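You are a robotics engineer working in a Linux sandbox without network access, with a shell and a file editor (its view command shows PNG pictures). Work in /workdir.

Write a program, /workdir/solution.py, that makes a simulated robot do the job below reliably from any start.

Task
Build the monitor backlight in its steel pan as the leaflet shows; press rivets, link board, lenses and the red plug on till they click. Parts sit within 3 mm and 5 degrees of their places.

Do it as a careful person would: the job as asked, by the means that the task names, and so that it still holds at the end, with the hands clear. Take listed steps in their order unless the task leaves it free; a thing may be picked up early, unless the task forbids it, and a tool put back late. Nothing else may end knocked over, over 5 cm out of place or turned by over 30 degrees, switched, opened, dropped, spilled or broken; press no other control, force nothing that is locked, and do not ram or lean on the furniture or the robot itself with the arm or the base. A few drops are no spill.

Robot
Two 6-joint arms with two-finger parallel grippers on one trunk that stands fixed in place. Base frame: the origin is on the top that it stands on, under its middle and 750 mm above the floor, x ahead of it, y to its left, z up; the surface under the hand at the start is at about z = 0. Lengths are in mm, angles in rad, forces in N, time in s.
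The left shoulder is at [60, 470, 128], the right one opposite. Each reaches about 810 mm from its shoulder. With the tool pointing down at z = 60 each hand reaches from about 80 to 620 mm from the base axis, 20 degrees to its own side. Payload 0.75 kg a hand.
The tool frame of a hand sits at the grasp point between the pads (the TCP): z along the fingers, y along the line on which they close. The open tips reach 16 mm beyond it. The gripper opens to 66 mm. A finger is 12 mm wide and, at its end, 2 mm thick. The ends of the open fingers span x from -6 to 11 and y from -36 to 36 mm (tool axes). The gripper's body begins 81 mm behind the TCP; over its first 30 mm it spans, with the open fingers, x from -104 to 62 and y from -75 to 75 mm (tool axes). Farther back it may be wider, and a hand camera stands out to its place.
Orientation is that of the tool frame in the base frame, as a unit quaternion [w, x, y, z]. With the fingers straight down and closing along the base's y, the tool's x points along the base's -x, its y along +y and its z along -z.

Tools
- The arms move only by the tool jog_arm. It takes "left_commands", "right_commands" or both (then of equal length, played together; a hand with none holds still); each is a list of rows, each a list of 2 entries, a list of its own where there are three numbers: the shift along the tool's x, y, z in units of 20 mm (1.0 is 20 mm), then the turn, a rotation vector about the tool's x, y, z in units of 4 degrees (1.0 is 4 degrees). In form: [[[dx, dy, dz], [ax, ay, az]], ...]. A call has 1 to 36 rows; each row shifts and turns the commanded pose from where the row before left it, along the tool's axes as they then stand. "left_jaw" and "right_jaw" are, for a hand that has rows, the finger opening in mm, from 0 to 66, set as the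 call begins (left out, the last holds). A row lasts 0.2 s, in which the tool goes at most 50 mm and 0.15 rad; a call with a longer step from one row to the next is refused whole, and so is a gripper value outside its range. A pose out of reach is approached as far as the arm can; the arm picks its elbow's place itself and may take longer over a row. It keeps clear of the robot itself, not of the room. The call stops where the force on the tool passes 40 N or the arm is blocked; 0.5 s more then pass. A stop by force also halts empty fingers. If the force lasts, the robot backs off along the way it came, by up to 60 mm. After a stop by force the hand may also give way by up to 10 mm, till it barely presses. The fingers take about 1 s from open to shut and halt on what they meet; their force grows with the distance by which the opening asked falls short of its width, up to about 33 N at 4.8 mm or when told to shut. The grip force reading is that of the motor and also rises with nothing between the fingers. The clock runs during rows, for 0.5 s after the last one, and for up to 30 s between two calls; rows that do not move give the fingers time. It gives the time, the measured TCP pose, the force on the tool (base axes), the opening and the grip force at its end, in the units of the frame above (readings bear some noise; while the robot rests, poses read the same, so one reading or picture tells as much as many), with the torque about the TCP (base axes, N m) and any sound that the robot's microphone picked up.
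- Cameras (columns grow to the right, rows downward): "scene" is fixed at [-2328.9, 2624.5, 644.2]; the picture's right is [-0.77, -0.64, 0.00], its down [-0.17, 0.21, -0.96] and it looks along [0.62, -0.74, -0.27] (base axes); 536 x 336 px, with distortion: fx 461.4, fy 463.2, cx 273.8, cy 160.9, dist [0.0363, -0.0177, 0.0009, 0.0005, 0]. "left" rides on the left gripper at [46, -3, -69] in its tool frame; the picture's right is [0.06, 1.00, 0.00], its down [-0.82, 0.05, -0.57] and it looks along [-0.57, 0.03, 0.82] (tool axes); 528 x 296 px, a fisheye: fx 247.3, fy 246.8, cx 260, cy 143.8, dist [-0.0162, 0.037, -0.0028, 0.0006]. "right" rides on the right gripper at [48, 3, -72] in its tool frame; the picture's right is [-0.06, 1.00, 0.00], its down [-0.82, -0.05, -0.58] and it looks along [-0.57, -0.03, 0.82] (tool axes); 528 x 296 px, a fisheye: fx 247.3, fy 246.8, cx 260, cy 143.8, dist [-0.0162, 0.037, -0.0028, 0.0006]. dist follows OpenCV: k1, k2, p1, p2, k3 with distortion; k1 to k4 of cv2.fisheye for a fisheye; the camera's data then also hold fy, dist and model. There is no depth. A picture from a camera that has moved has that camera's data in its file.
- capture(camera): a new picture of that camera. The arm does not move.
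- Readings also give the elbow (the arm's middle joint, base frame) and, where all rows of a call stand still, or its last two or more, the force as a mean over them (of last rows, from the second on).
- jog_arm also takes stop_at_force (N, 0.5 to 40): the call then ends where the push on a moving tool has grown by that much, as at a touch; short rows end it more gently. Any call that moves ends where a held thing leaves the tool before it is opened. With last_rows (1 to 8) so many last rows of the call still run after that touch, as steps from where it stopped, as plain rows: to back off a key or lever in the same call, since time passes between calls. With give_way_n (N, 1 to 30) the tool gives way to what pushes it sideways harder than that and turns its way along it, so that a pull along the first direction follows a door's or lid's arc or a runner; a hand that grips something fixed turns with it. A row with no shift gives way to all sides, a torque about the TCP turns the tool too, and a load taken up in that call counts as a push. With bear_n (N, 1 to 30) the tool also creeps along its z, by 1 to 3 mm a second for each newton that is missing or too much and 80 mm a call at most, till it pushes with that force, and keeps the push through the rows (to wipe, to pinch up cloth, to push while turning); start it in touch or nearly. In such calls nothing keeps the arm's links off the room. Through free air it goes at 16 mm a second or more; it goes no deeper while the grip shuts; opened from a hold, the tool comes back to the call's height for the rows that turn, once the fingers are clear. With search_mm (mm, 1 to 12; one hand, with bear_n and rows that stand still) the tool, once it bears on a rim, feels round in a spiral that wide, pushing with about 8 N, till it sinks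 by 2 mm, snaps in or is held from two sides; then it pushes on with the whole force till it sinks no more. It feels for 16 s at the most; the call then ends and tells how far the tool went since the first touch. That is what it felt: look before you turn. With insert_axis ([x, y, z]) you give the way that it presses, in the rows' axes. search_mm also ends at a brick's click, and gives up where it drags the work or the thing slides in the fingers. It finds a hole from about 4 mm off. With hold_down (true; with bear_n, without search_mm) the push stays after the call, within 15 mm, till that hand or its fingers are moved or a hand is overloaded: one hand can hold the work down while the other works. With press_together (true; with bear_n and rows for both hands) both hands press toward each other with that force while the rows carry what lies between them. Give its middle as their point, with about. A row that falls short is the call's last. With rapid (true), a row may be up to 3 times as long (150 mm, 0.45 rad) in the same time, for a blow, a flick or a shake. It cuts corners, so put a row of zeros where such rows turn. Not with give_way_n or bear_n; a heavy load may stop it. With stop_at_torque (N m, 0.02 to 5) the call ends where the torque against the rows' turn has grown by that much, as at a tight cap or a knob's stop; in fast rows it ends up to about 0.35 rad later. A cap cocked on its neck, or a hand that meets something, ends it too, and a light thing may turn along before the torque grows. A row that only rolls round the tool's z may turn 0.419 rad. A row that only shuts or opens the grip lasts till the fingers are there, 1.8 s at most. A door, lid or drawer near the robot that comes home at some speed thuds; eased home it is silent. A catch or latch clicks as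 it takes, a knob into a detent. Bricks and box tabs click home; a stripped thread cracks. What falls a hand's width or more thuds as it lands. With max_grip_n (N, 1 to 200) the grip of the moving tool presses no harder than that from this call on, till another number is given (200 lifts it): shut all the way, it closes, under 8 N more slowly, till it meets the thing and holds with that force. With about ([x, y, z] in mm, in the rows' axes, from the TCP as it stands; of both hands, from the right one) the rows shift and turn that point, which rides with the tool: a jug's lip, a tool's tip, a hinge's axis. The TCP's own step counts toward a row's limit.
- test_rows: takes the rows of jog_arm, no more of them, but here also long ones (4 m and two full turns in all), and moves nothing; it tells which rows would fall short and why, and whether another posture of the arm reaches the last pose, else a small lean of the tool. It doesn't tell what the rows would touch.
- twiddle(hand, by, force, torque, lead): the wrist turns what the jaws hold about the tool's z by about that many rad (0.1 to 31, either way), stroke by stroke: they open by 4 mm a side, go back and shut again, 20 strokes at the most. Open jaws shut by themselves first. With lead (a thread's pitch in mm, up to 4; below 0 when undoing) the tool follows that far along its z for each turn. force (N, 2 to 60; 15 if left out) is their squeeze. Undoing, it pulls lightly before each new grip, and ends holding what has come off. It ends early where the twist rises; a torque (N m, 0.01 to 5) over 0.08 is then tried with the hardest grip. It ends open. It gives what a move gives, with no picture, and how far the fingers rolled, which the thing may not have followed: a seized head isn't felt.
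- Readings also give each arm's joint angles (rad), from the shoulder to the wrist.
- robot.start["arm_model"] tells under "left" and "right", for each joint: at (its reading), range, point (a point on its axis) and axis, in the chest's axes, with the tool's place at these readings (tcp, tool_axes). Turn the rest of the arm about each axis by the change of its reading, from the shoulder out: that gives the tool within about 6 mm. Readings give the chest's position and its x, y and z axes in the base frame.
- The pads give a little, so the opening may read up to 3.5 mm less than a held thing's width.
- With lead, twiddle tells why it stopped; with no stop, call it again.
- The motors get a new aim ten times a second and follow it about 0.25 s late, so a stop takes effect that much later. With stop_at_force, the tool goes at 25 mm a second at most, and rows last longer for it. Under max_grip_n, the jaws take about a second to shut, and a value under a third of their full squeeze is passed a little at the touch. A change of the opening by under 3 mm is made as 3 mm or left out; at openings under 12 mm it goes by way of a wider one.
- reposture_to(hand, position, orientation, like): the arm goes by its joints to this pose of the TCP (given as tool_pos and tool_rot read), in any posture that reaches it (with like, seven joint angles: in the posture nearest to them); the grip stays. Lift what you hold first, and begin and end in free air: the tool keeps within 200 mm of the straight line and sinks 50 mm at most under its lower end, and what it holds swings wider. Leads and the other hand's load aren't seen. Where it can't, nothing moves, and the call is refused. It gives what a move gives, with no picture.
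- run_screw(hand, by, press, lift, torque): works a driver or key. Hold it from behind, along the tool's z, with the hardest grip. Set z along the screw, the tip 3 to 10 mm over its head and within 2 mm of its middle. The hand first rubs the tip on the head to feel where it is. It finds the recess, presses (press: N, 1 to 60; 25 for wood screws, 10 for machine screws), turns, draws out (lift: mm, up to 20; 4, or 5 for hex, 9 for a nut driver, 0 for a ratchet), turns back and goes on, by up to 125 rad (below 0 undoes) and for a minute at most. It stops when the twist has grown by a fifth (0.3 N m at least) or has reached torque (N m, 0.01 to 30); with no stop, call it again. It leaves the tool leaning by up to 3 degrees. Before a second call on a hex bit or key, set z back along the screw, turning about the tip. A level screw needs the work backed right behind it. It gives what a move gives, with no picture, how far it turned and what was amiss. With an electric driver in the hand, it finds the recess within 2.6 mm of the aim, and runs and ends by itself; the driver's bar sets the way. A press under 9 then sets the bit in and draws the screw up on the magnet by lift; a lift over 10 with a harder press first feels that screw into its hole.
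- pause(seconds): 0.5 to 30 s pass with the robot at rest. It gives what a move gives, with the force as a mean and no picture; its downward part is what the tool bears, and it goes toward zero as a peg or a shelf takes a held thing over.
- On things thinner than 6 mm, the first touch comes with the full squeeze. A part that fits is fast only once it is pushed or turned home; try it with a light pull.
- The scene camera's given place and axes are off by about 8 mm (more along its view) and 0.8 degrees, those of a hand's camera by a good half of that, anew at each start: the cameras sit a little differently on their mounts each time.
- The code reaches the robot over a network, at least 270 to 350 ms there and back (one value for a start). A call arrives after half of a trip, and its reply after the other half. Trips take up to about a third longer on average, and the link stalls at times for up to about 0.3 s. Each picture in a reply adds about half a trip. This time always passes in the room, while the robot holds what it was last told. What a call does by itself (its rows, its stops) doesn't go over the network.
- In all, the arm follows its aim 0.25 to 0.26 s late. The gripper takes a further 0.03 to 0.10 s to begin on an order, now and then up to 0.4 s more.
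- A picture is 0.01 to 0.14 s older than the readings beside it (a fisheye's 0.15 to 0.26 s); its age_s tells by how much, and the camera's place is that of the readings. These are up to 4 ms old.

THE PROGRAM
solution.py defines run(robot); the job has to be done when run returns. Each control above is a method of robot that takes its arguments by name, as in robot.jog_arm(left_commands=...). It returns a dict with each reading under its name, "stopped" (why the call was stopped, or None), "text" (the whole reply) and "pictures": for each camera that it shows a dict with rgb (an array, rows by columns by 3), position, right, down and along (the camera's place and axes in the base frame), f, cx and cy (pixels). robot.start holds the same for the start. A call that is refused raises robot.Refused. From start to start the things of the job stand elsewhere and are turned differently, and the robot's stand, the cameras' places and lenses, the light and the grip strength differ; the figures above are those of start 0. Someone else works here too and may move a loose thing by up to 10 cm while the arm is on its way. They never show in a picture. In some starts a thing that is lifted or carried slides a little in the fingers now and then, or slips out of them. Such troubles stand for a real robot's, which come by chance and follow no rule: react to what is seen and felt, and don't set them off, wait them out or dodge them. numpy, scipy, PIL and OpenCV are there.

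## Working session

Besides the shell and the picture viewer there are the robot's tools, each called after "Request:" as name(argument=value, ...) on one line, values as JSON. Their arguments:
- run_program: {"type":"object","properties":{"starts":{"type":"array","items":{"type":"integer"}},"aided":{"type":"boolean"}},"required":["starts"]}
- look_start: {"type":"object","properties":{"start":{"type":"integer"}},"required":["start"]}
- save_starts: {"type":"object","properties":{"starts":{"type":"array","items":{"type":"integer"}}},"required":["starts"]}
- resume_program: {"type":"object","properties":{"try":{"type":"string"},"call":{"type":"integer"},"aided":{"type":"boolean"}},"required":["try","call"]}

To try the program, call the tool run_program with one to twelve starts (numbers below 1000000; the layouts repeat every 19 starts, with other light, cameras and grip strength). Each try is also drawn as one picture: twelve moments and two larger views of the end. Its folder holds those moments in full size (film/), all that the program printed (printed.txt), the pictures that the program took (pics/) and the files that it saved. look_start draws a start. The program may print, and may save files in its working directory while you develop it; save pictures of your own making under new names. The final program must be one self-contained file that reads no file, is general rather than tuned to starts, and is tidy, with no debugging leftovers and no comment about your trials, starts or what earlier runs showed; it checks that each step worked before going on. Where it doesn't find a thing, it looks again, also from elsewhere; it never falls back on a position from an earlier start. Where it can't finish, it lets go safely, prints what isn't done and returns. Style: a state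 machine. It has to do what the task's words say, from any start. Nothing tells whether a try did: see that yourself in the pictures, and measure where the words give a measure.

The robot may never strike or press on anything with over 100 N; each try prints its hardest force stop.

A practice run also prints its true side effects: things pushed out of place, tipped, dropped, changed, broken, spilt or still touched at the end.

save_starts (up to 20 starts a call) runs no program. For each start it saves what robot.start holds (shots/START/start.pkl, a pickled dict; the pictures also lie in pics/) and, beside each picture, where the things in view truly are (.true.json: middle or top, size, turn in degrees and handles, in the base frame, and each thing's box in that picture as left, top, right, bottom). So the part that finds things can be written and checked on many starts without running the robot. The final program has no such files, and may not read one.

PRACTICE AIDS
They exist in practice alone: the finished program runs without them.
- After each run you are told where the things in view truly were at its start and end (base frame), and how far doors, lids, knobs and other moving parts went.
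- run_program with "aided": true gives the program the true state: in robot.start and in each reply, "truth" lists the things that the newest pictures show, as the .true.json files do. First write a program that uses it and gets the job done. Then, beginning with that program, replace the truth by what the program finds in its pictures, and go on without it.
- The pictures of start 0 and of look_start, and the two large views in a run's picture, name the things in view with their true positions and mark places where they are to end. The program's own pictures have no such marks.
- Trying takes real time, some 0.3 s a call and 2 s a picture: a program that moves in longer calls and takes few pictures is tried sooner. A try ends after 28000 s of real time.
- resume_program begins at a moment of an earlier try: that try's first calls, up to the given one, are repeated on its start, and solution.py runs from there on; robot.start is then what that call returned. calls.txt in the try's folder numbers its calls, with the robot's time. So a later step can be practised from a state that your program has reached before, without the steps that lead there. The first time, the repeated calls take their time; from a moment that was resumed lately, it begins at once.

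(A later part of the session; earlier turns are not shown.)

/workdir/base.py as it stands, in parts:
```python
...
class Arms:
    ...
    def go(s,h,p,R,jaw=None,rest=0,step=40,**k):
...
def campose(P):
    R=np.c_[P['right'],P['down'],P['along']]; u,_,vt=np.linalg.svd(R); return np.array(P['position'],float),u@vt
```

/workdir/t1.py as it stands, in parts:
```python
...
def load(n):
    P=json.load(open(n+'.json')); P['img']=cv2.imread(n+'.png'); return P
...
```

View /workdir/v/a.png

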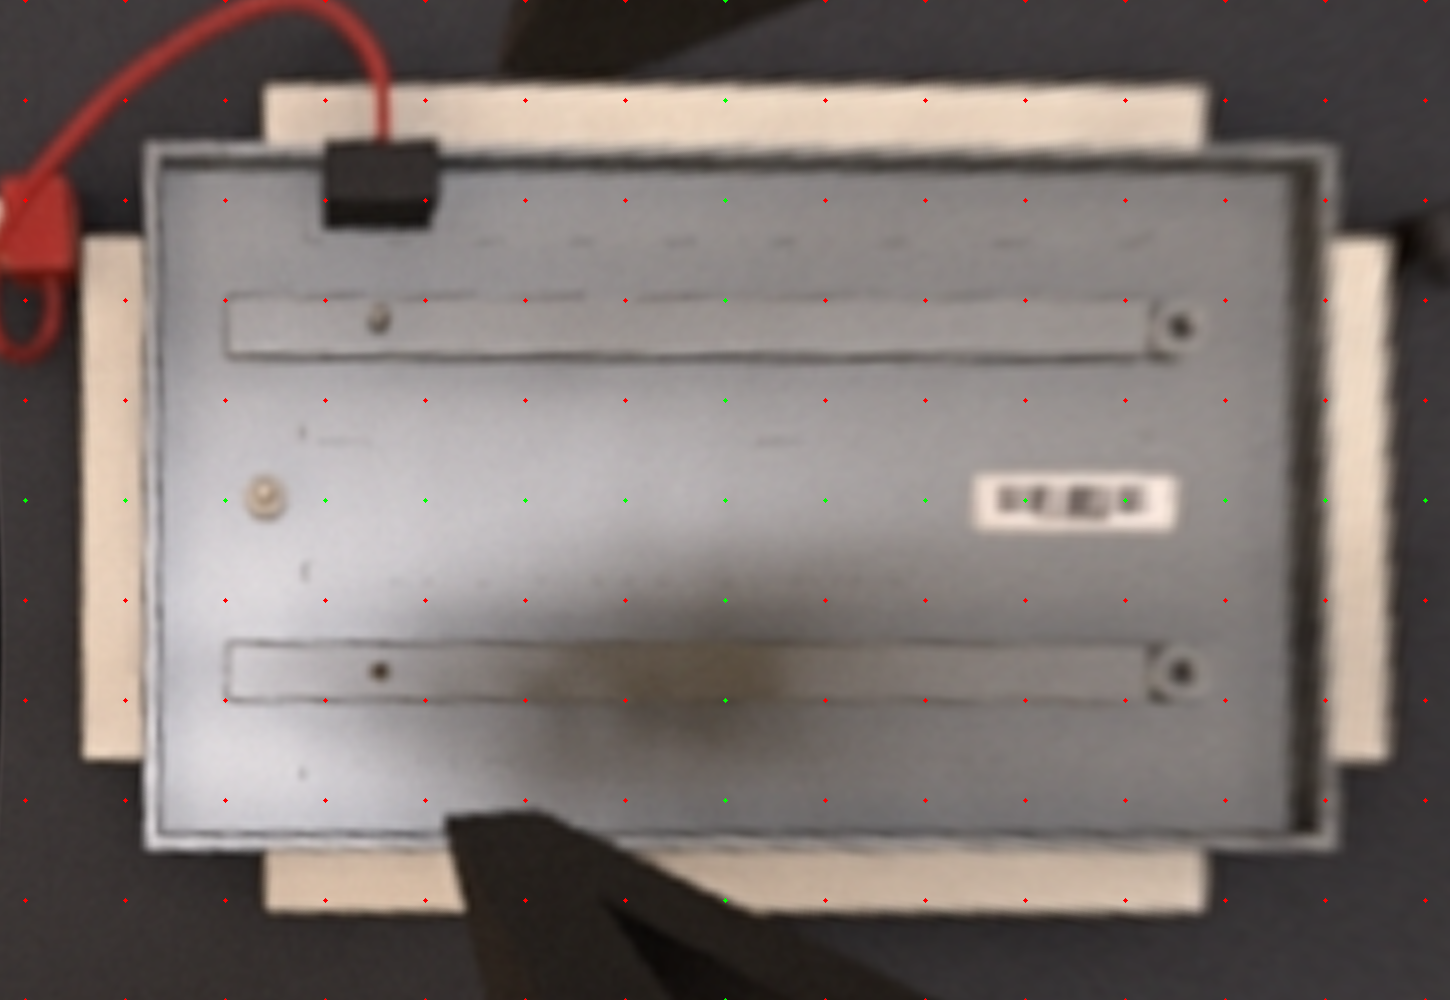

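View /workdir/v/b.png

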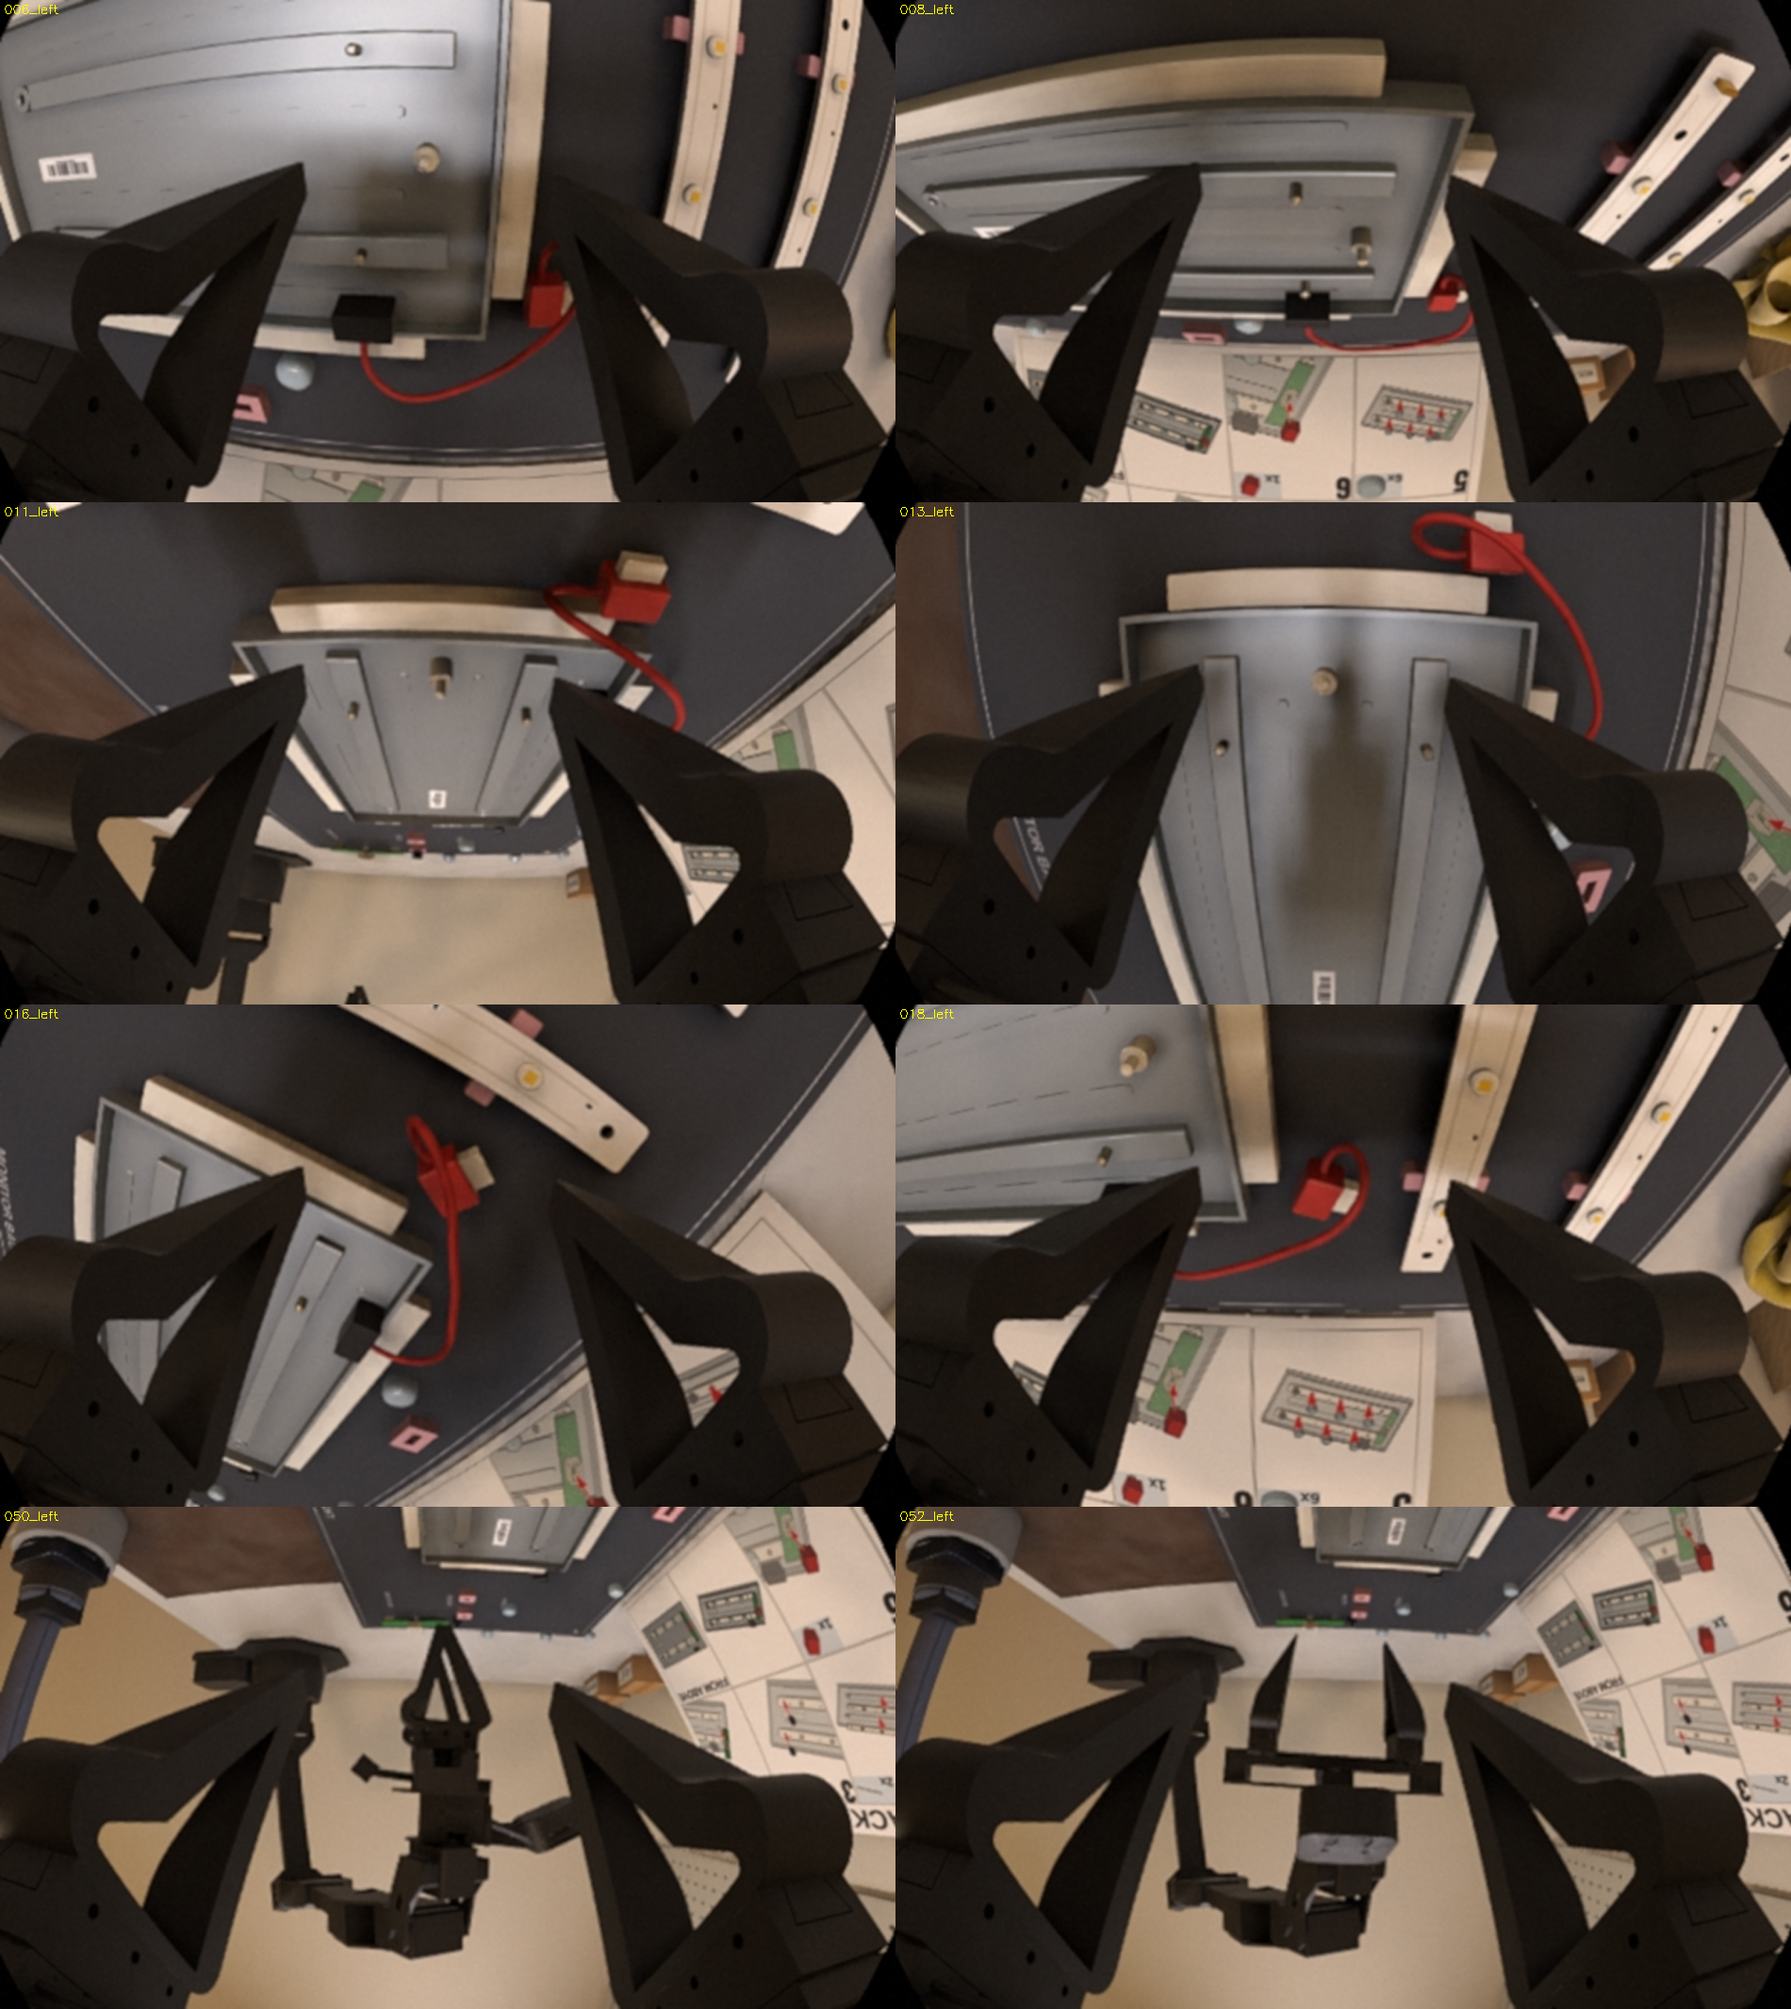

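```bash
cd /workdir; cat > crop.py <<'EOF'
import cv2,numpy as np
def crops(items,out,cols=4,half=40,scale=6,gain=1.0):
    ims=[]
    for f,(u,v) in items:
        im=cv2.imread(f) if isinstance(f,str) else f
        im=cv2.copyMakeBorder(im,half,half,half,half,0)[int(v):int(v)+2*half,int(u):int(u)+2*half]
        ims.append(np.clip(cv2.resize(im,None,fx=scale,fy=scale,interpolation=cv2.INTER_CUBIC)*float(gain),0,255).astype(np.uint8))
    while len(ims)%cols: ims.append(ims[0]*0)
    cv2.imwrite(out,np.vstack([np.hstack(ims[i:i+cols]) for i in range(0,len(ims),cols)]))
EOF
python3 - <<'EOF'
import sys; sys.path.insert(0,'/workdir')
from crop import *
import json,glob
d='runs/004_start0/pics/'
it=[(d+'011_left.png',(372,50)),(d+'013_left.png',(350,25)),(d+'016_left.png',(268,100)),(d+'018_left.png',(255,110))]
for s in (1,2,5,7,9,10,12,14):
    for t in json.load(open(f'shots/{s}/pics/000_left.true.json'))['things']:
        if 'plug' in t['name'] and 'box' in t:
            b=t['box']; it.append((f'shots/{s}/pics/000_left.png',((b[0]+b[2])/2,(b[1]+b[3])/2)))
crops(it,'v/a.png',4,32,6,1.3)
EOF
```

```text
(no output)
```

View /workdir/v/a.png

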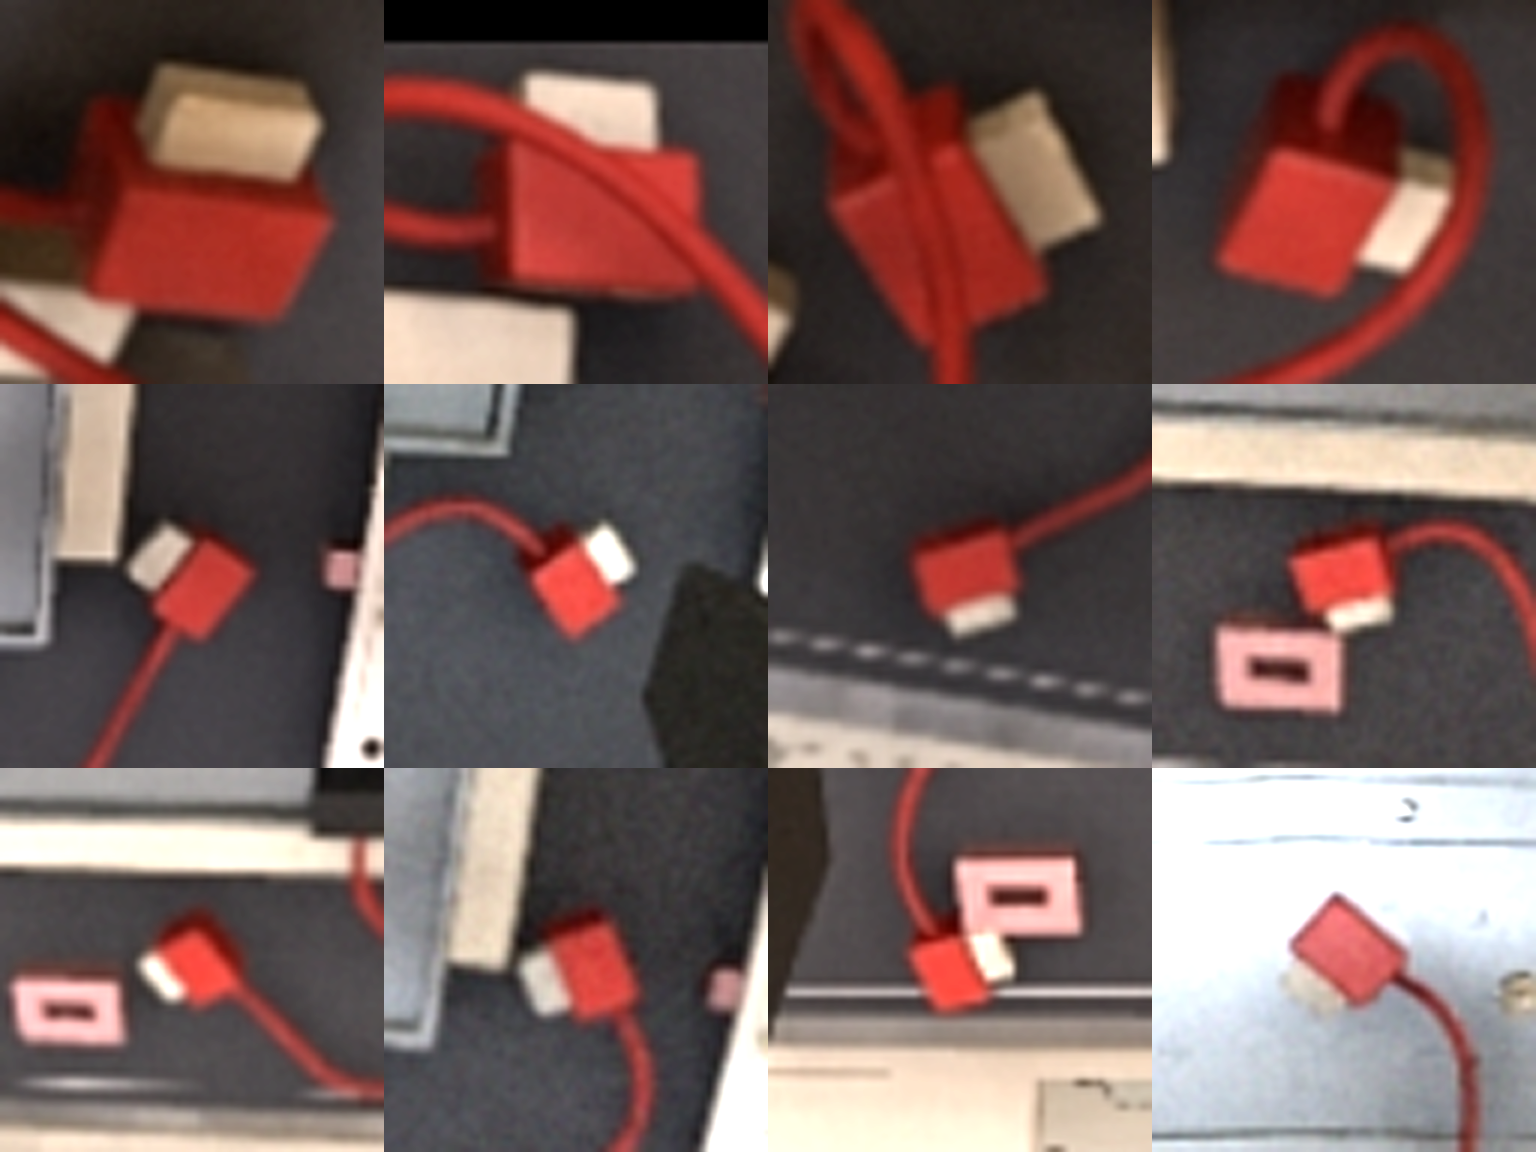

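```bash
mkdir -p /workdir/src; cd /workdir/src; cat > a_math.py <<'EOF'
import cv2
import numpy as np
from scipy.sparse import coo_matrix
from scipy.sparse.csgraph import connected_components
from scipy.spatial import ConvexHull
from scipy.spatial.transform import Rotation

# ---------------------------------------------------------------- rigid motions

DEG = np.pi / 180
EX, EY, EZ = np.eye(3)


def unit(v):
    v = np.asarray(v, float)
    return v / (np.linalg.norm(v, axis=-1, keepdims=True) + 1e-12)


def norm(v):
    return float(np.linalg.norm(v))


def rot(vector):
    return cv2.Rodrigues(np.array(vector, float))[0]


def rotvec(matrix):
    return Rotation.from_matrix(matrix[:3, :3]).as_rotvec()


def pose(position=(0, 0, 0), rotation=None):
    out = np.eye(4)
    out[:3, 3] = position
    if rotation is not None:
        out[:3, :3] = rotation
    return out


def inv(frame):
    return pose(-frame[:3, :3].T @ frame[:3, 3], frame[:3, :3].T)


def apply(frame, points):
    return np.asarray(points, float) @ frame[:3, :3].T + frame[:3, 3]


def exp6(twist):
    return pose(twist[:3], rot(twist[3:]))


def log6(frame):
    return np.r_[frame[:3, 3], rotvec(frame)]


def shifted(frame, offset):
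    return pose(frame[:3, 3] + offset, frame[:3, :3])


def wrap(angle, period=2 * np.pi):
    return (angle + period / 2) % period - period / 2
EOF
cat > b_vision.py <<'EOF'
from a_math import *
# ---------------------------------------------------------------- seeing: solids, rays, edges

# Typical colour of a lit surface (red, green, blue) and how much its brightness may vary.
PAINTS = {
    "any": (130, 120, 110, 0.9), "table": (180, 172, 168, 0.25), "board": (62, 61, 67, 0.2),
    "steel": (150, 154, 160, 0.3), "cream": (228, 215, 198, 0.2), "white": (238, 226, 214, 0.15),
    "brass": (190, 150, 75, 0.4), "yellow": (235, 190, 90, 0.2), "hole": (35, 33, 33, 0.7),
    "pink": (215, 148, 155, 0.25), "green": (52, 112, 50, 0.3), "red": (195, 52, 42, 0.25),
    "lens": (155, 168, 176, 0.25), "black": (30, 29, 28, 0.35), "finger": (32, 30, 27, 0.35),
    "line": (190, 188, 188, 0.3),
}
PAINT_NAMES = list(PAINTS)
TO_YUV = np.array([[0.33, 0.42, 0.25], [0.6, -0.6, 0.0], [0.3, 0.3, -0.6]])
PAINT_YUV = np.array([TO_YUV @ p[:3] for p in PAINTS.values()])
PAINT_SPREAD = np.array([p[3] for p in PAINTS.values()])


class Solid:
    """A convex body. Faces that meet at a shallow angle count as one smooth surface."""

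    def __init__(self, points, paint, tracked=True):
        self.points, self.paint = np.array(points, float), PAINT_NAMES.index(paint)
        hull = ConvexHull(self.points)
        key = np.round(hull.equations * [300, 300, 300, 20] + 0.137).astype(int)
        _, first, plane_of = np.unique(key, axis=0, return_index=True, return_inverse=True)
        self.planes, plane_of = hull.equations[first], plane_of.ravel()
        self.edges = np.array([[*np.delete(tri, k), plane_of[i], plane_of[j]]
                               for i, tri in enumerate(hull.simplices)
                               for k, j in enumerate(hull.neighbors[i])
                               if i < j and plane_of[i] != plane_of[j]])
        a, b = self.edges[:, 2], self.edges[:, 3]
        self.sharp = np.sum(self.planes[a, :3] * self.planes[b, :3], 1) < 0.8
        links = coo_matrix((np.ones((~self.sharp).sum()), (a[~self.sharp], b[~self.sharp])),
                           shape=(len(first),) * 2)
        self.surface = connected_components(links, directed=False)[1]
        self.centre = (self.points.min(0) + self.points.max(0)) / 2
        self.radius = np.linalg.norm(self.points - self.centre, axis=1).max()
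        self.tracked = tracked


def box(xs, ys, zs, paint, tracked=True):
    return Solid([(x, y, z) for x in xs for y in ys for z in zs], paint, tracked)


def lathe(x, y, outline, paint, tracked=True, sides=20):
    """An upright body of revolution; outline lists (radius, height)."""
    turn = (np.arange(sides) + 0.5) * 2 * np.pi / sides
    grow = 1 + (np.pi / sides) ** 2 / 3
    return Solid([(x + grow * r * np.cos(t), y + grow * r * np.sin(t), z) for r, z in outline for t in turn],
                 paint, tracked)


def peg(x, y, radius, low, high, paint, tracked=True):
    return lathe(x, y, [(radius, low), (radius, high)], paint, tracked)


class Picture:
    """A fisheye picture; frame is the camera's pose in the frame that things are given in."""

    def __init__(self, data):
        self.focal = np.array([data["f"], data.get("fy", data["f"])], float)
        self.centre = np.array([data["cx"], data["cy"]], float)
        self.dist = np.array(data["dist"], float)[:4]
        self.rgb = np.array(data["rgb"], np.float32)
        self.size = np.array(self.rgb.shape[1::-1])
        self.yuv = self.rgb @ TO_YUV.T.astype(np.float32)
        self.frame = np.eye(4)
        self.own = []           # (solids, pose in the camera) of the fingers and what they hold
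        self.blur = 1.0
        self.gain = 1.0

    def bend(self, angle):
        t, k = angle * angle, self.dist
        return angle * (1 + t * (k[0] + t * (k[1] + t * (k[2] + t * k[3]))))

    def project(self, points):
        local = apply(inv(self.frame), points)
        off = np.hypot(local[..., 0], local[..., 1]) + 1e-9
        angle = np.minimum(np.arctan2(off, local[..., 2]), 1.6)
        return local[..., :2] * (self.bend(angle) / off)[..., None] * self.focal + self.centre

    def rays(self, pixels):
        flat = (np.asarray(pixels, float) - self.centre) / self.focal
        off = np.hypot(flat[..., 0], flat[..., 1]) + 1e-9
        table = np.linspace(0, 1.6, 400)
        angle = np.interp(off, self.bend(table), table)
        local = np.concatenate([flat * (np.sin(angle) / off)[..., None], np.cos(angle)[..., None]], -1)
        return local @ self.frame[:3, :3].T

    def on_level(self, pixels, height):
        """Where these pixels' rays meet a level plane."""
        rays, eye = self.rays(pixels), self.frame[:3, 3]
        return eye + rays * ((height - eye[2]) / np.minimum(rays[..., 2], -1e-3))[..., None]

    def inside(self, pixels, margin=2.0):
        return (np.all((pixels > margin) & (pixels < self.size - 1 - margin), -1)
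                & (np.linalg.norm(pixels - self.centre, axis=-1) < 1.08 * self.focal[0] - margin))

    def sample(self, pixels, image=None):
        pixels = np.asarray(pixels, np.float32)
        return cv2.remap(self.yuv if image is None else image, pixels[..., 0], pixels[..., 1],
                         cv2.INTER_LINEAR, borderMode=cv2.BORDER_REPLICATE)

    def riders(self):
        return [(solids, self.frame @ place) for solids, place in self.own]


def cast(eye, rays, things):
    """For each ray the nearest surface: 1/distance, a number for the surface, its paint, its normal's z."""
    rays = np.ascontiguousarray(rays, np.float32)
    near = np.zeros(len(rays), np.float32)
    label, paint, up = np.zeros(len(rays), int), np.zeros(len(rays), int), np.ones(len(rays))
    for number, (solids, place) in enumerate(things):
        origin = apply(inv(place), eye)
        local = (place[:3, :3].T.astype(np.float32) @ rays.T)
        for count, solid in enumerate(solids):
            to = solid.centre - origin
            reach = to @ to - solid.radius ** 2
            some = (np.flatnonzero(to.astype(np.float32) @ local > np.sqrt(reach)) if reach > 0
                    else np.arange(len(rays)))
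            height = solid.planes[:, :3] @ origin + solid.planes[:, 3]
            front = height > 0
            if not len(some) or not front.any():
                continue
            slopes = (-solid.planes[:, :3] / np.where(np.abs(height) < 1e-6, -1e-6, height)[:, None])
            part = local[:, some]
            entries = slopes[front].astype(np.float32) @ part
            entry = entries.min(0)
            hit = (entry > near[some]) & (entry >= (slopes[~front].astype(np.float32) @ part).max(0))
            plane = np.flatnonzero(front)[entries[:, hit].argmin(0)]
            some = some[hit]
            near[some], paint[some] = entry[hit], solid.paint
            label[some] = (number + 1) * 100000 + count * 100 + solid.surface[plane] % 100
            up[some] = solid.planes[plane, :3] @ place[2, :3]
    return near, label, paint, up


def edge_points(picture, things, spacing):
    """Points along the sharp edges and outlines of the things, with the edges' directions."""
    eye, found = picture.frame[:3, 3], []
    for number, (solids, place) in enumerate(things):
        origin = apply(inv(place), eye)
        for count, solid in enumerate(solids):
            if solid.tracked:
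                front = solid.planes[:, :3] @ origin + solid.planes[:, 3] > 0
                a, b = front[solid.edges[:, 2]], front[solid.edges[:, 3]]
                ends = solid.edges[(a != b) | (a & solid.sharp), :2]
                found.append(np.c_[apply(place, solid.points[ends]).reshape(-1, 6), ends,
                                   np.full((len(ends), 2), (number, count))])
    found = np.vstack(found)
    start, step = found[:, :3], found[:, 3:6] - found[:, :3]
    length = np.linalg.norm(step, axis=1)
    foot = np.clip(np.sum((eye - start) * step, 1) / length ** 2, 0, 1)
    share = length * picture.focal[0] / np.linalg.norm(start + foot[:, None] * step - eye, axis=1) / spacing
    share = np.minimum(share, 70)
    total = np.r_[0, np.cumsum(share)]
    marks = np.arange(0.5, total[-1])
    edge = np.searchsorted(total, marks) - 1
    along = (marks - total[edge]) / share[edge]
    return start[edge] + along[:, None] * step[edge], unit(step[edge]), np.c_[found[edge, 6:], along]


class Profiles:
    """Short lines across the expected edges, each with how well the picture fits at every shift."""
    HALF, FINE, RUNS = 4, 3, 6

    def __init__(self, picture, moving, fixed, reach, spacing, most, coarse=1):
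        eye, things = picture.frame[:3, 3], list(moving) + list(fixed) + picture.riders()
        points, directions, source = edge_points(picture, moving, spacing)
        pixels = picture.project(points)
        tangent = picture.project(points + 0.2 * directions) - pixels
        distance = np.linalg.norm(points - eye, axis=1)
        keep = np.flatnonzero(picture.inside(pixels, self.HALF * coarse)
                              & (np.linalg.norm(tangent, axis=1) * distance > 0.04 * picture.focal[0]))
        near = cast(eye, unit(points[keep] - eye), things)[0]
        keep = keep[near * (distance[keep] - 0.6) < 1]
        keep = keep[np.linspace(0, len(keep) - 1, min(most, len(keep))).astype(int)]
        self.picture, self.points, self.pixels, self.source = picture, points[keep], pixels[keep], source[keep]
        tangent = unit(tangent[keep])
        self.normals = tangent[:, ::-1] * [1, -1]
        self.shifts = np.arange(-2 * reach, 2 * reach + 1) * 0.5 * coarse
        self.cost = np.zeros((0, len(self.shifts)))
        if len(keep):
            self.compare(things, tangent, reach, coarse)

    def compare(self, things, tangent, reach, coarse):
        picture, count, half = self.picture, len(self.points), self.HALF
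        fine = (np.arange(-(half + 2) * self.FINE, (half + 2) * self.FINE) + 0.5) / self.FINE
        lines = self.pixels[:, None] + coarse * fine[:, None] * self.normals[:, None]
        _, label, paint, up = (v.reshape(count, -1) for v in
                               cast(picture.frame[:3, 3], picture.rays(lines).reshape(-1, 3), things))
        run = np.c_[np.zeros(count, int), np.cumsum(label[:, 1:] != label[:, :-1], 1)]
        member = np.minimum(run, self.RUNS - 1)[..., None] == np.arange(self.RUNS)
        blur = picture.blur if coarse == 1 else np.hypot(picture.blur / coarse, 0.6)
        kernel = np.exp(-0.5 * ((np.arange(-half, half + 1)[:, None] - fine) / blur) ** 2)
        mix = (kernel / kernel.sum(1, keepdims=True)) @ member
        rows, first = np.arange(count)[:, None], member.argmax(1)
        paint, side = paint[rows, first], np.clip(1 - up[rows, first], 0, 1) * (paint[rows, first] > 0)
        colour = PAINT_YUV[paint] * (picture.gain * (1 - 0.4 * side))[..., None]
        spread = PAINT_SPREAD[paint] + 0.25 * side
        image = picture.yuv if coarse == 1 else cv2.GaussianBlur(picture.yuv, (0, 0), 0.6 * coarse)
        steps = np.arange(-2 * (half + reach), 2 * (half + reach) + 1) * 0.5 * coarse
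        lines = self.pixels[:, None] + steps[:, None] * self.normals[:, None]
        seen = sum(picture.sample(lines + k * coarse * tangent[:, None], image) for k in (-1, 0, 1)) / 3
        window = np.arange(len(self.shifts)) + 2 * np.arange(2 * half + 1)[:, None]
        level = np.maximum(seen[:, window[:, 2 * reach], 0].mean(1), 20)
        slope = np.linspace(-1, 1, 2 * half + 1)
        misfit = 0
        for channel in range(3):
            mean = (mix @ colour[..., channel, None])
            own = spread * np.abs(colour[..., channel]) + (4 + 0.07 * colour[..., 0] if channel else 3)
            tint = (mix @ colour[..., 0, None]) * (0.1 if channel else 0)
            noise = (1.2 + 0.012 * level)[:, None, None] ** 2
            cover = ((mix * own[:, None] ** 2) @ mix.transpose(0, 2, 1) + 0.1 * mean * mean.transpose(0, 2, 1)
                     + tint * tint.transpose(0, 2, 1) + noise * (np.eye(len(slope)) + np.outer(slope, slope)))
            miss = seen[:, window, channel] - mean
            misfit = misfit + np.sum(miss * np.linalg.solve(cover, miss), 1)
        self.misfit = misfit
        self.cost = 5.0 * np.log1p(misfit / 12)
        self.cost -= self.cost.min(1, keepdims=True)

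    def measure(self, expected, leeway):
        """Each line's edge position near the expected one, and how much it is to be trusted."""
        shifts, rows = self.shifts, np.arange(len(self.cost))
        pull = self.cost + 0.5 * ((shifts - expected[:, None]) / leeway) ** 2
        best = np.clip(pull.argmin(1), 1, len(shifts) - 2)
        for _ in range(2):
            best = np.clip(best + np.stack([self.cost[rows, best + k] for k in (-1, 0, 1)]).argmin(0) - 1,
                           1, len(shifts) - 2)
        a, b, c = (self.misfit[rows, best + k] for k in (-1, 0, 1))
        step, bend = shifts[1] - shifts[0], np.maximum(a - 2 * b + c, 1e-6)
        found = shifts[best] + step * np.clip(0.5 * (a - c) / bend, -1, 1)
        variance = step ** 2 * ((12 + b) / (5 * bend) + 0.2)
        weight = 1 / variance / (1 + (found - expected) ** 2 / (leeway ** 2 + variance)) ** 2
        return found, weight * (b <= np.minimum(a, c)) / (1 + 0.3 * self.cost[rows, best] + (b / 120) ** 2)


class Fit:
    """Moves things rigidly till their edges lie on those in the pictures.

    The motion is a twist in the frame pivot; sigma says how far each part of it may be expected to go.
    Results: motion (to be applied from the left), spread (of the twist) and support (0 to 1).
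    """

    def __init__(self, pictures, moving, fixed, pivot, sigma, stages, spacing=3.0, most=500):
        twist, prior = np.zeros(6), np.diag(1 / np.array(sigma, float) ** 2)
        self.support, self.count, information = 0.0, 0, prior
        for coarse, reach in stages:
            motion = pivot @ exp6(twist) @ inv(pivot)
            placed = [(solids, motion @ place) for solids, place in moving]
            self.lines = [Profiles(p, placed, fixed, reach, spacing * coarse, most, coarse) for p in pictures]
            self.lines = [lines for lines in self.lines if len(lines.points)]
            if not self.lines:
                break
            slopes = [self.slopes(lines, pivot, twist) for lines in self.lines]
            joined, change = np.vstack(slopes), np.zeros(6)
            for leeway in np.geomspace(0.6 * reach, 0.45, 3 + reach) * coarse:
                found, weight = np.hstack([lines.measure(s @ change, leeway) for lines, s in zip(self.lines, slopes)])
                weight = weight / (1 + len(weight) / 100)
                information = joined.T @ (joined * weight[:, None]) + prior
                change = np.linalg.solve(information, joined.T @ (weight * found) - prior @ twist)
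            twist = twist + change
            self.found, self.weight, self.miss = found, weight, found - joined @ change
            self.count = len(found)
            self.support = float(np.mean((np.abs(self.miss) < 0.8 * coarse)
                                         & (weight * (1 + len(weight) / 100) * coarse ** 2 > 0.8)))
        self.twist, self.motion = twist, pivot @ exp6(twist) @ inv(pivot)
        self.cover = np.linalg.inv(information)
        self.spread = np.sqrt(np.diag(self.cover))

    @staticmethod
    def slopes(lines, pivot, twist):
        local = apply(inv(pivot @ exp6(twist)), lines.points)
        steps = np.array([0.05] * 3 + [5e-4] * 3)
        return np.stack([np.sum((lines.picture.project(apply(pivot @ exp6(twist + d), local)) - lines.pixels)
                                * lines.normals, 1) for d in np.diag(steps)], 1) / steps
EOF
cd /workdir; cat > geo.py <<'EOF'
import sys; sys.path.insert(0,'/workdir/src')
from b_vision import *
import json,pickle,glob,time
np.set_printoptions(suppress=True,linewidth=190,precision=2)
G0=dict(bz=7,pw=68,pl=115,wall=2,rim=19,floor=10,rx=34,rw=6,ry0=-85,ry1=99,rz=13,by=-91,br=6,bh=2.2,piny=69,pinr=1.8,pinz=19,sy=92,sr=4,sz=19,s2r=2,s2z=25,
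 ly0=-90,ly1=-50,lw=6,j0=68.5,j1=80.5,jl=92,k0=115.5,k1=127.5,kl=52,jz=15,gx0=56,gx1=68,gy0=58,gy1=80,gz=26,
 hx=-20,hy0=-250,hy1=-210,hw=9,hz=16,hh=2.5,qx=125,qy=0,qw=8.5,ql=12,qz=15,qhw=2.5,qhl=6.5,
 bx=160,bl=320,li=6,lwid=1,
 sx=55,sw=4,sl=14,szz=15,bar0=185,bar1=250,
 t0=15,t1=17,bw=9,bll=100,bladey=92,bladew=3,bladet=0.8,bladez=23,hy=69,hr=2.3,h2y=-91,h2r=2.3,l0=45,l1=-10,l2=-65,lr=4,lz=20,ys=2)
def bar(g):
    g=type('G',(),g)
    S=[box((-g.bw,g.bw),(-g.bll,g.bll),(g.t0-15,g.t1-15),'white'),
       box((-g.bladew,g.bladew),(g.bladey-g.bladet,g.bladey+g.bladet),(g.t1-15,g.bladez-15),'brass'),
       peg(0,g.hy,g.hr,g.t1-15.1,g.t1-14.98,'hole'),peg(0,g.h2y,g.h2r,g.t1-15.1,g.t1-14.98,'hole')]
    for y in (g.l0,g.l1,g.l2):
        S+=[peg(0,y,g.lr,g.t1-15,g.lz-15,'white'),box((-g.ys,g.ys),(y-g.ys,y+g.ys),(g.lz-15.1,g.lz-14.98),'yellow')]
    return S
def kit(gg):
    g=type('G',(),gg)
    S=[box((-600,600),(-700,700),(-5,0),'table',False),box((-g.bx,g.bx),(-g.bl,g.bl),(0,g.bz),'board')]
    S+=[box((-g.pw+1,g.pw-1),(-g.pl+1,g.pl-1),(g.bz,g.floor),'steel',False)]
    for s in (-1,1):
        S+=[box((s*(g.pw-g.wall),s*g.pw),(-g.pl,g.pl),(g.floor,g.rim),'steel'),box((-g.pw,g.pw),(s*(g.pl-g.wall),s*g.pl),(g.floor,g.rim),'steel'),
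            box((s*(g.pw-g.wall),s*g.pw),(-g.pl,g.pl),(g.bz,g.floor),'steel',False),box((-g.pw,g.pw),(s*(g.pl-g.wall),s*g.pl),(g.bz,g.floor),'steel',False),
            box((s*g.j0,s*g.j1),(-g.jl,g.jl),(g.bz,g.jz),'cream'),box((-g.kl,g.kl),(s*g.k0,s*g.k1),(g.bz,g.jz),'cream'),
            box((s*g.rx-g.rw,s*g.rx+g.rw),(g.ry0,g.ry1),(g.floor,g.rz),'steel'),peg(s*g.rx,g.by,g.br,g.floor,g.rz,'steel'),
            peg(s*g.rx,g.by,g.bh,g.rz-.1,g.rz+.02,'hole'),peg(s*g.rx,g.piny,g.pinr,g.rz,g.pinz,'steel'),
            box((s*(g.bx-g.li-g.lwid),s*(g.bx-g.li)),(-g.bl+12,g.bl-12),(g.bz-.1,g.bz+.02),'line'),box((-g.bx+12,g.bx-12),(s*(g.bl-g.li-g.lwid),s*(g.bl-g.li)),(g.bz-.1,g.bz+.02),'line')]
        for y in (g.bar0,g.bar1): S.append(box((s*g.sx-g.sw,s*g.sx+g.sw),(y-g.sl,y+g.sl),(g.bz,g.szz),'pink'))
    S+=[peg(0,g.sy,g.sr,g.floor,g.sz,'cream'),peg(0,g.sy,g.s2r,g.sz,g.s2z,'cream'),box((-g.lw,g.lw),(g.ly0,g.ly1),(g.floor-.1,g.floor+.02),'white'),
        box((g.gx0,g.gx1),(g.gy0,g.gy1),(g.floor,g.gz),'black')]
    for y in (g.hy0,g.hy1): S+=[box((g.hx-g.hw,g.hx+g.hw),(y-g.hw,y+g.hw),(g.bz,g.hz),'pink'),box((g.hx-g.hh,g.hx+g.hh),(y-g.hh,y+g.hh),(g.hz-.1,g.hz+.02),'hole')]
    S+=[box((g.qx-g.qw,g.qx+g.qw),(g.qy-g.ql,g.qy+g.ql),(g.bz,g.qz),'pink'),box((g.qx-g.qhw,g.qx+g.qhw),(g.qy-g.qhl,g.qy+g.qhl),(g.qz-.1,g.qz+.02),'hole')]
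    return S
def scene(g):
    b=bar(g); return [(kit(g),np.eye(4))]+[(b,pose((0,y,15),rot([0,0,np.pi/2]))) for y in (g['bar0'],g['bar1'])]
def load(n,O=(378,-5,0)):
    P=json.load(open(n+'.json')); P['rgb']=cv2.imread(n+'.png')[...,::-1]
    p=Picture(P); R=np.c_[P['right'],P['down'],P['along']]; u,_,vt=np.linalg.svd(R)
    p.frame=pose(np.array(P['position'])-O,u@vt); p.read=p.frame.copy(); p.name=n; return p
def draw(p,things,scale=2,gain=1.0,spacing=1.5):
    im=np.clip(cv2.resize(p.rgb[...,::-1],None,fx=scale,fy=scale,interpolation=cv2.INTER_CUBIC)*gain,0,255).astype(np.uint8)
    pts,_,_=edge_points(p,things,spacing); eye=p.frame[:3,3]
    near=cast(eye,unit(pts-eye),list(things)+p.riders())[0]; pts=pts[near*(np.linalg.norm(pts-eye,axis=1)-.6)<1]
    for u,v in (p.project(pts)+.5)*scale-.5:
        if 0<=u<im.shape[1]-1 and 0<=v<im.shape[0]-1: im[int(round(v)),int(round(u))]=(0,255,0)
    return im
def grid(ims,cols,out):
    ims=list(ims)
    while len(ims)%cols: ims.append(ims[0]*0)
    cv2.imwrite(out,np.vstack([np.hstack(ims[i:i+cols]) for i in range(0,len(ims),cols)]))
def locate(p,things,stages=((4,5),(2,4),(1,3),(1,2)),sigma=(15,15,15,.07,.07,.07)):
    f=Fit([p],things,[],p.frame@pose((0,0,80)),sigma,stages,spacing=4,most=700); p.frame=inv(f.motion)@p.frame; return f
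EOF
cat > t2.py <<'EOF'
from geo import *
th=scene(G0); ims=[]
for n in ['003_start0/pics/017_left','003_start0/pics/006_left','003_start0/pics/015_left','004_start0/pics/029_right','004_start0/pics/011_left','004_start0/pics/032_right']:
    p=load('runs/'+n); t=time.time(); f=locate(p,th); print(n,f.support,f.count,f.twist[:3],f.twist[3:]/DEG,time.time()-t); ims.append(draw(p,th,1.8))
grid(ims,2,'v/a.png')
EOF
python3 t2.py
```

```text
003_start0/pics/017_left 0.6671428571428571 700 [-4.51 -0.27 14.54] [-0.16  1.81 -1.79] 0.10242748260498047
003_start0/pics/006_left 0.5628571428571428 700 [-4.54 -2.61 14.83] [-0.21  1.5  -1.89] 0.10225033760070801
003_start0/pics/015_left 0.6371428571428571 700 [-5.02  0.24 14.54] [-0.19  1.98 -1.62] 0.09294772148132324
004_start0/pics/029_right 0.26857142857142857 700 [ 4.17 -0.71  0.35] [ 3.91  0.97 -1.06] 0.09765172004699707
004_start0/pics/011_left 0.5385714285714286 700 [-5.76 -1.15 16.15] [ 0.36  1.4  -1.45] 0.10930705070495605
004_start0/pics/032_right 0.2342857142857143 700 [-0.9  -4.28  8.67] [-1.75  1.87 -2.16] 0.0998382568359375
```

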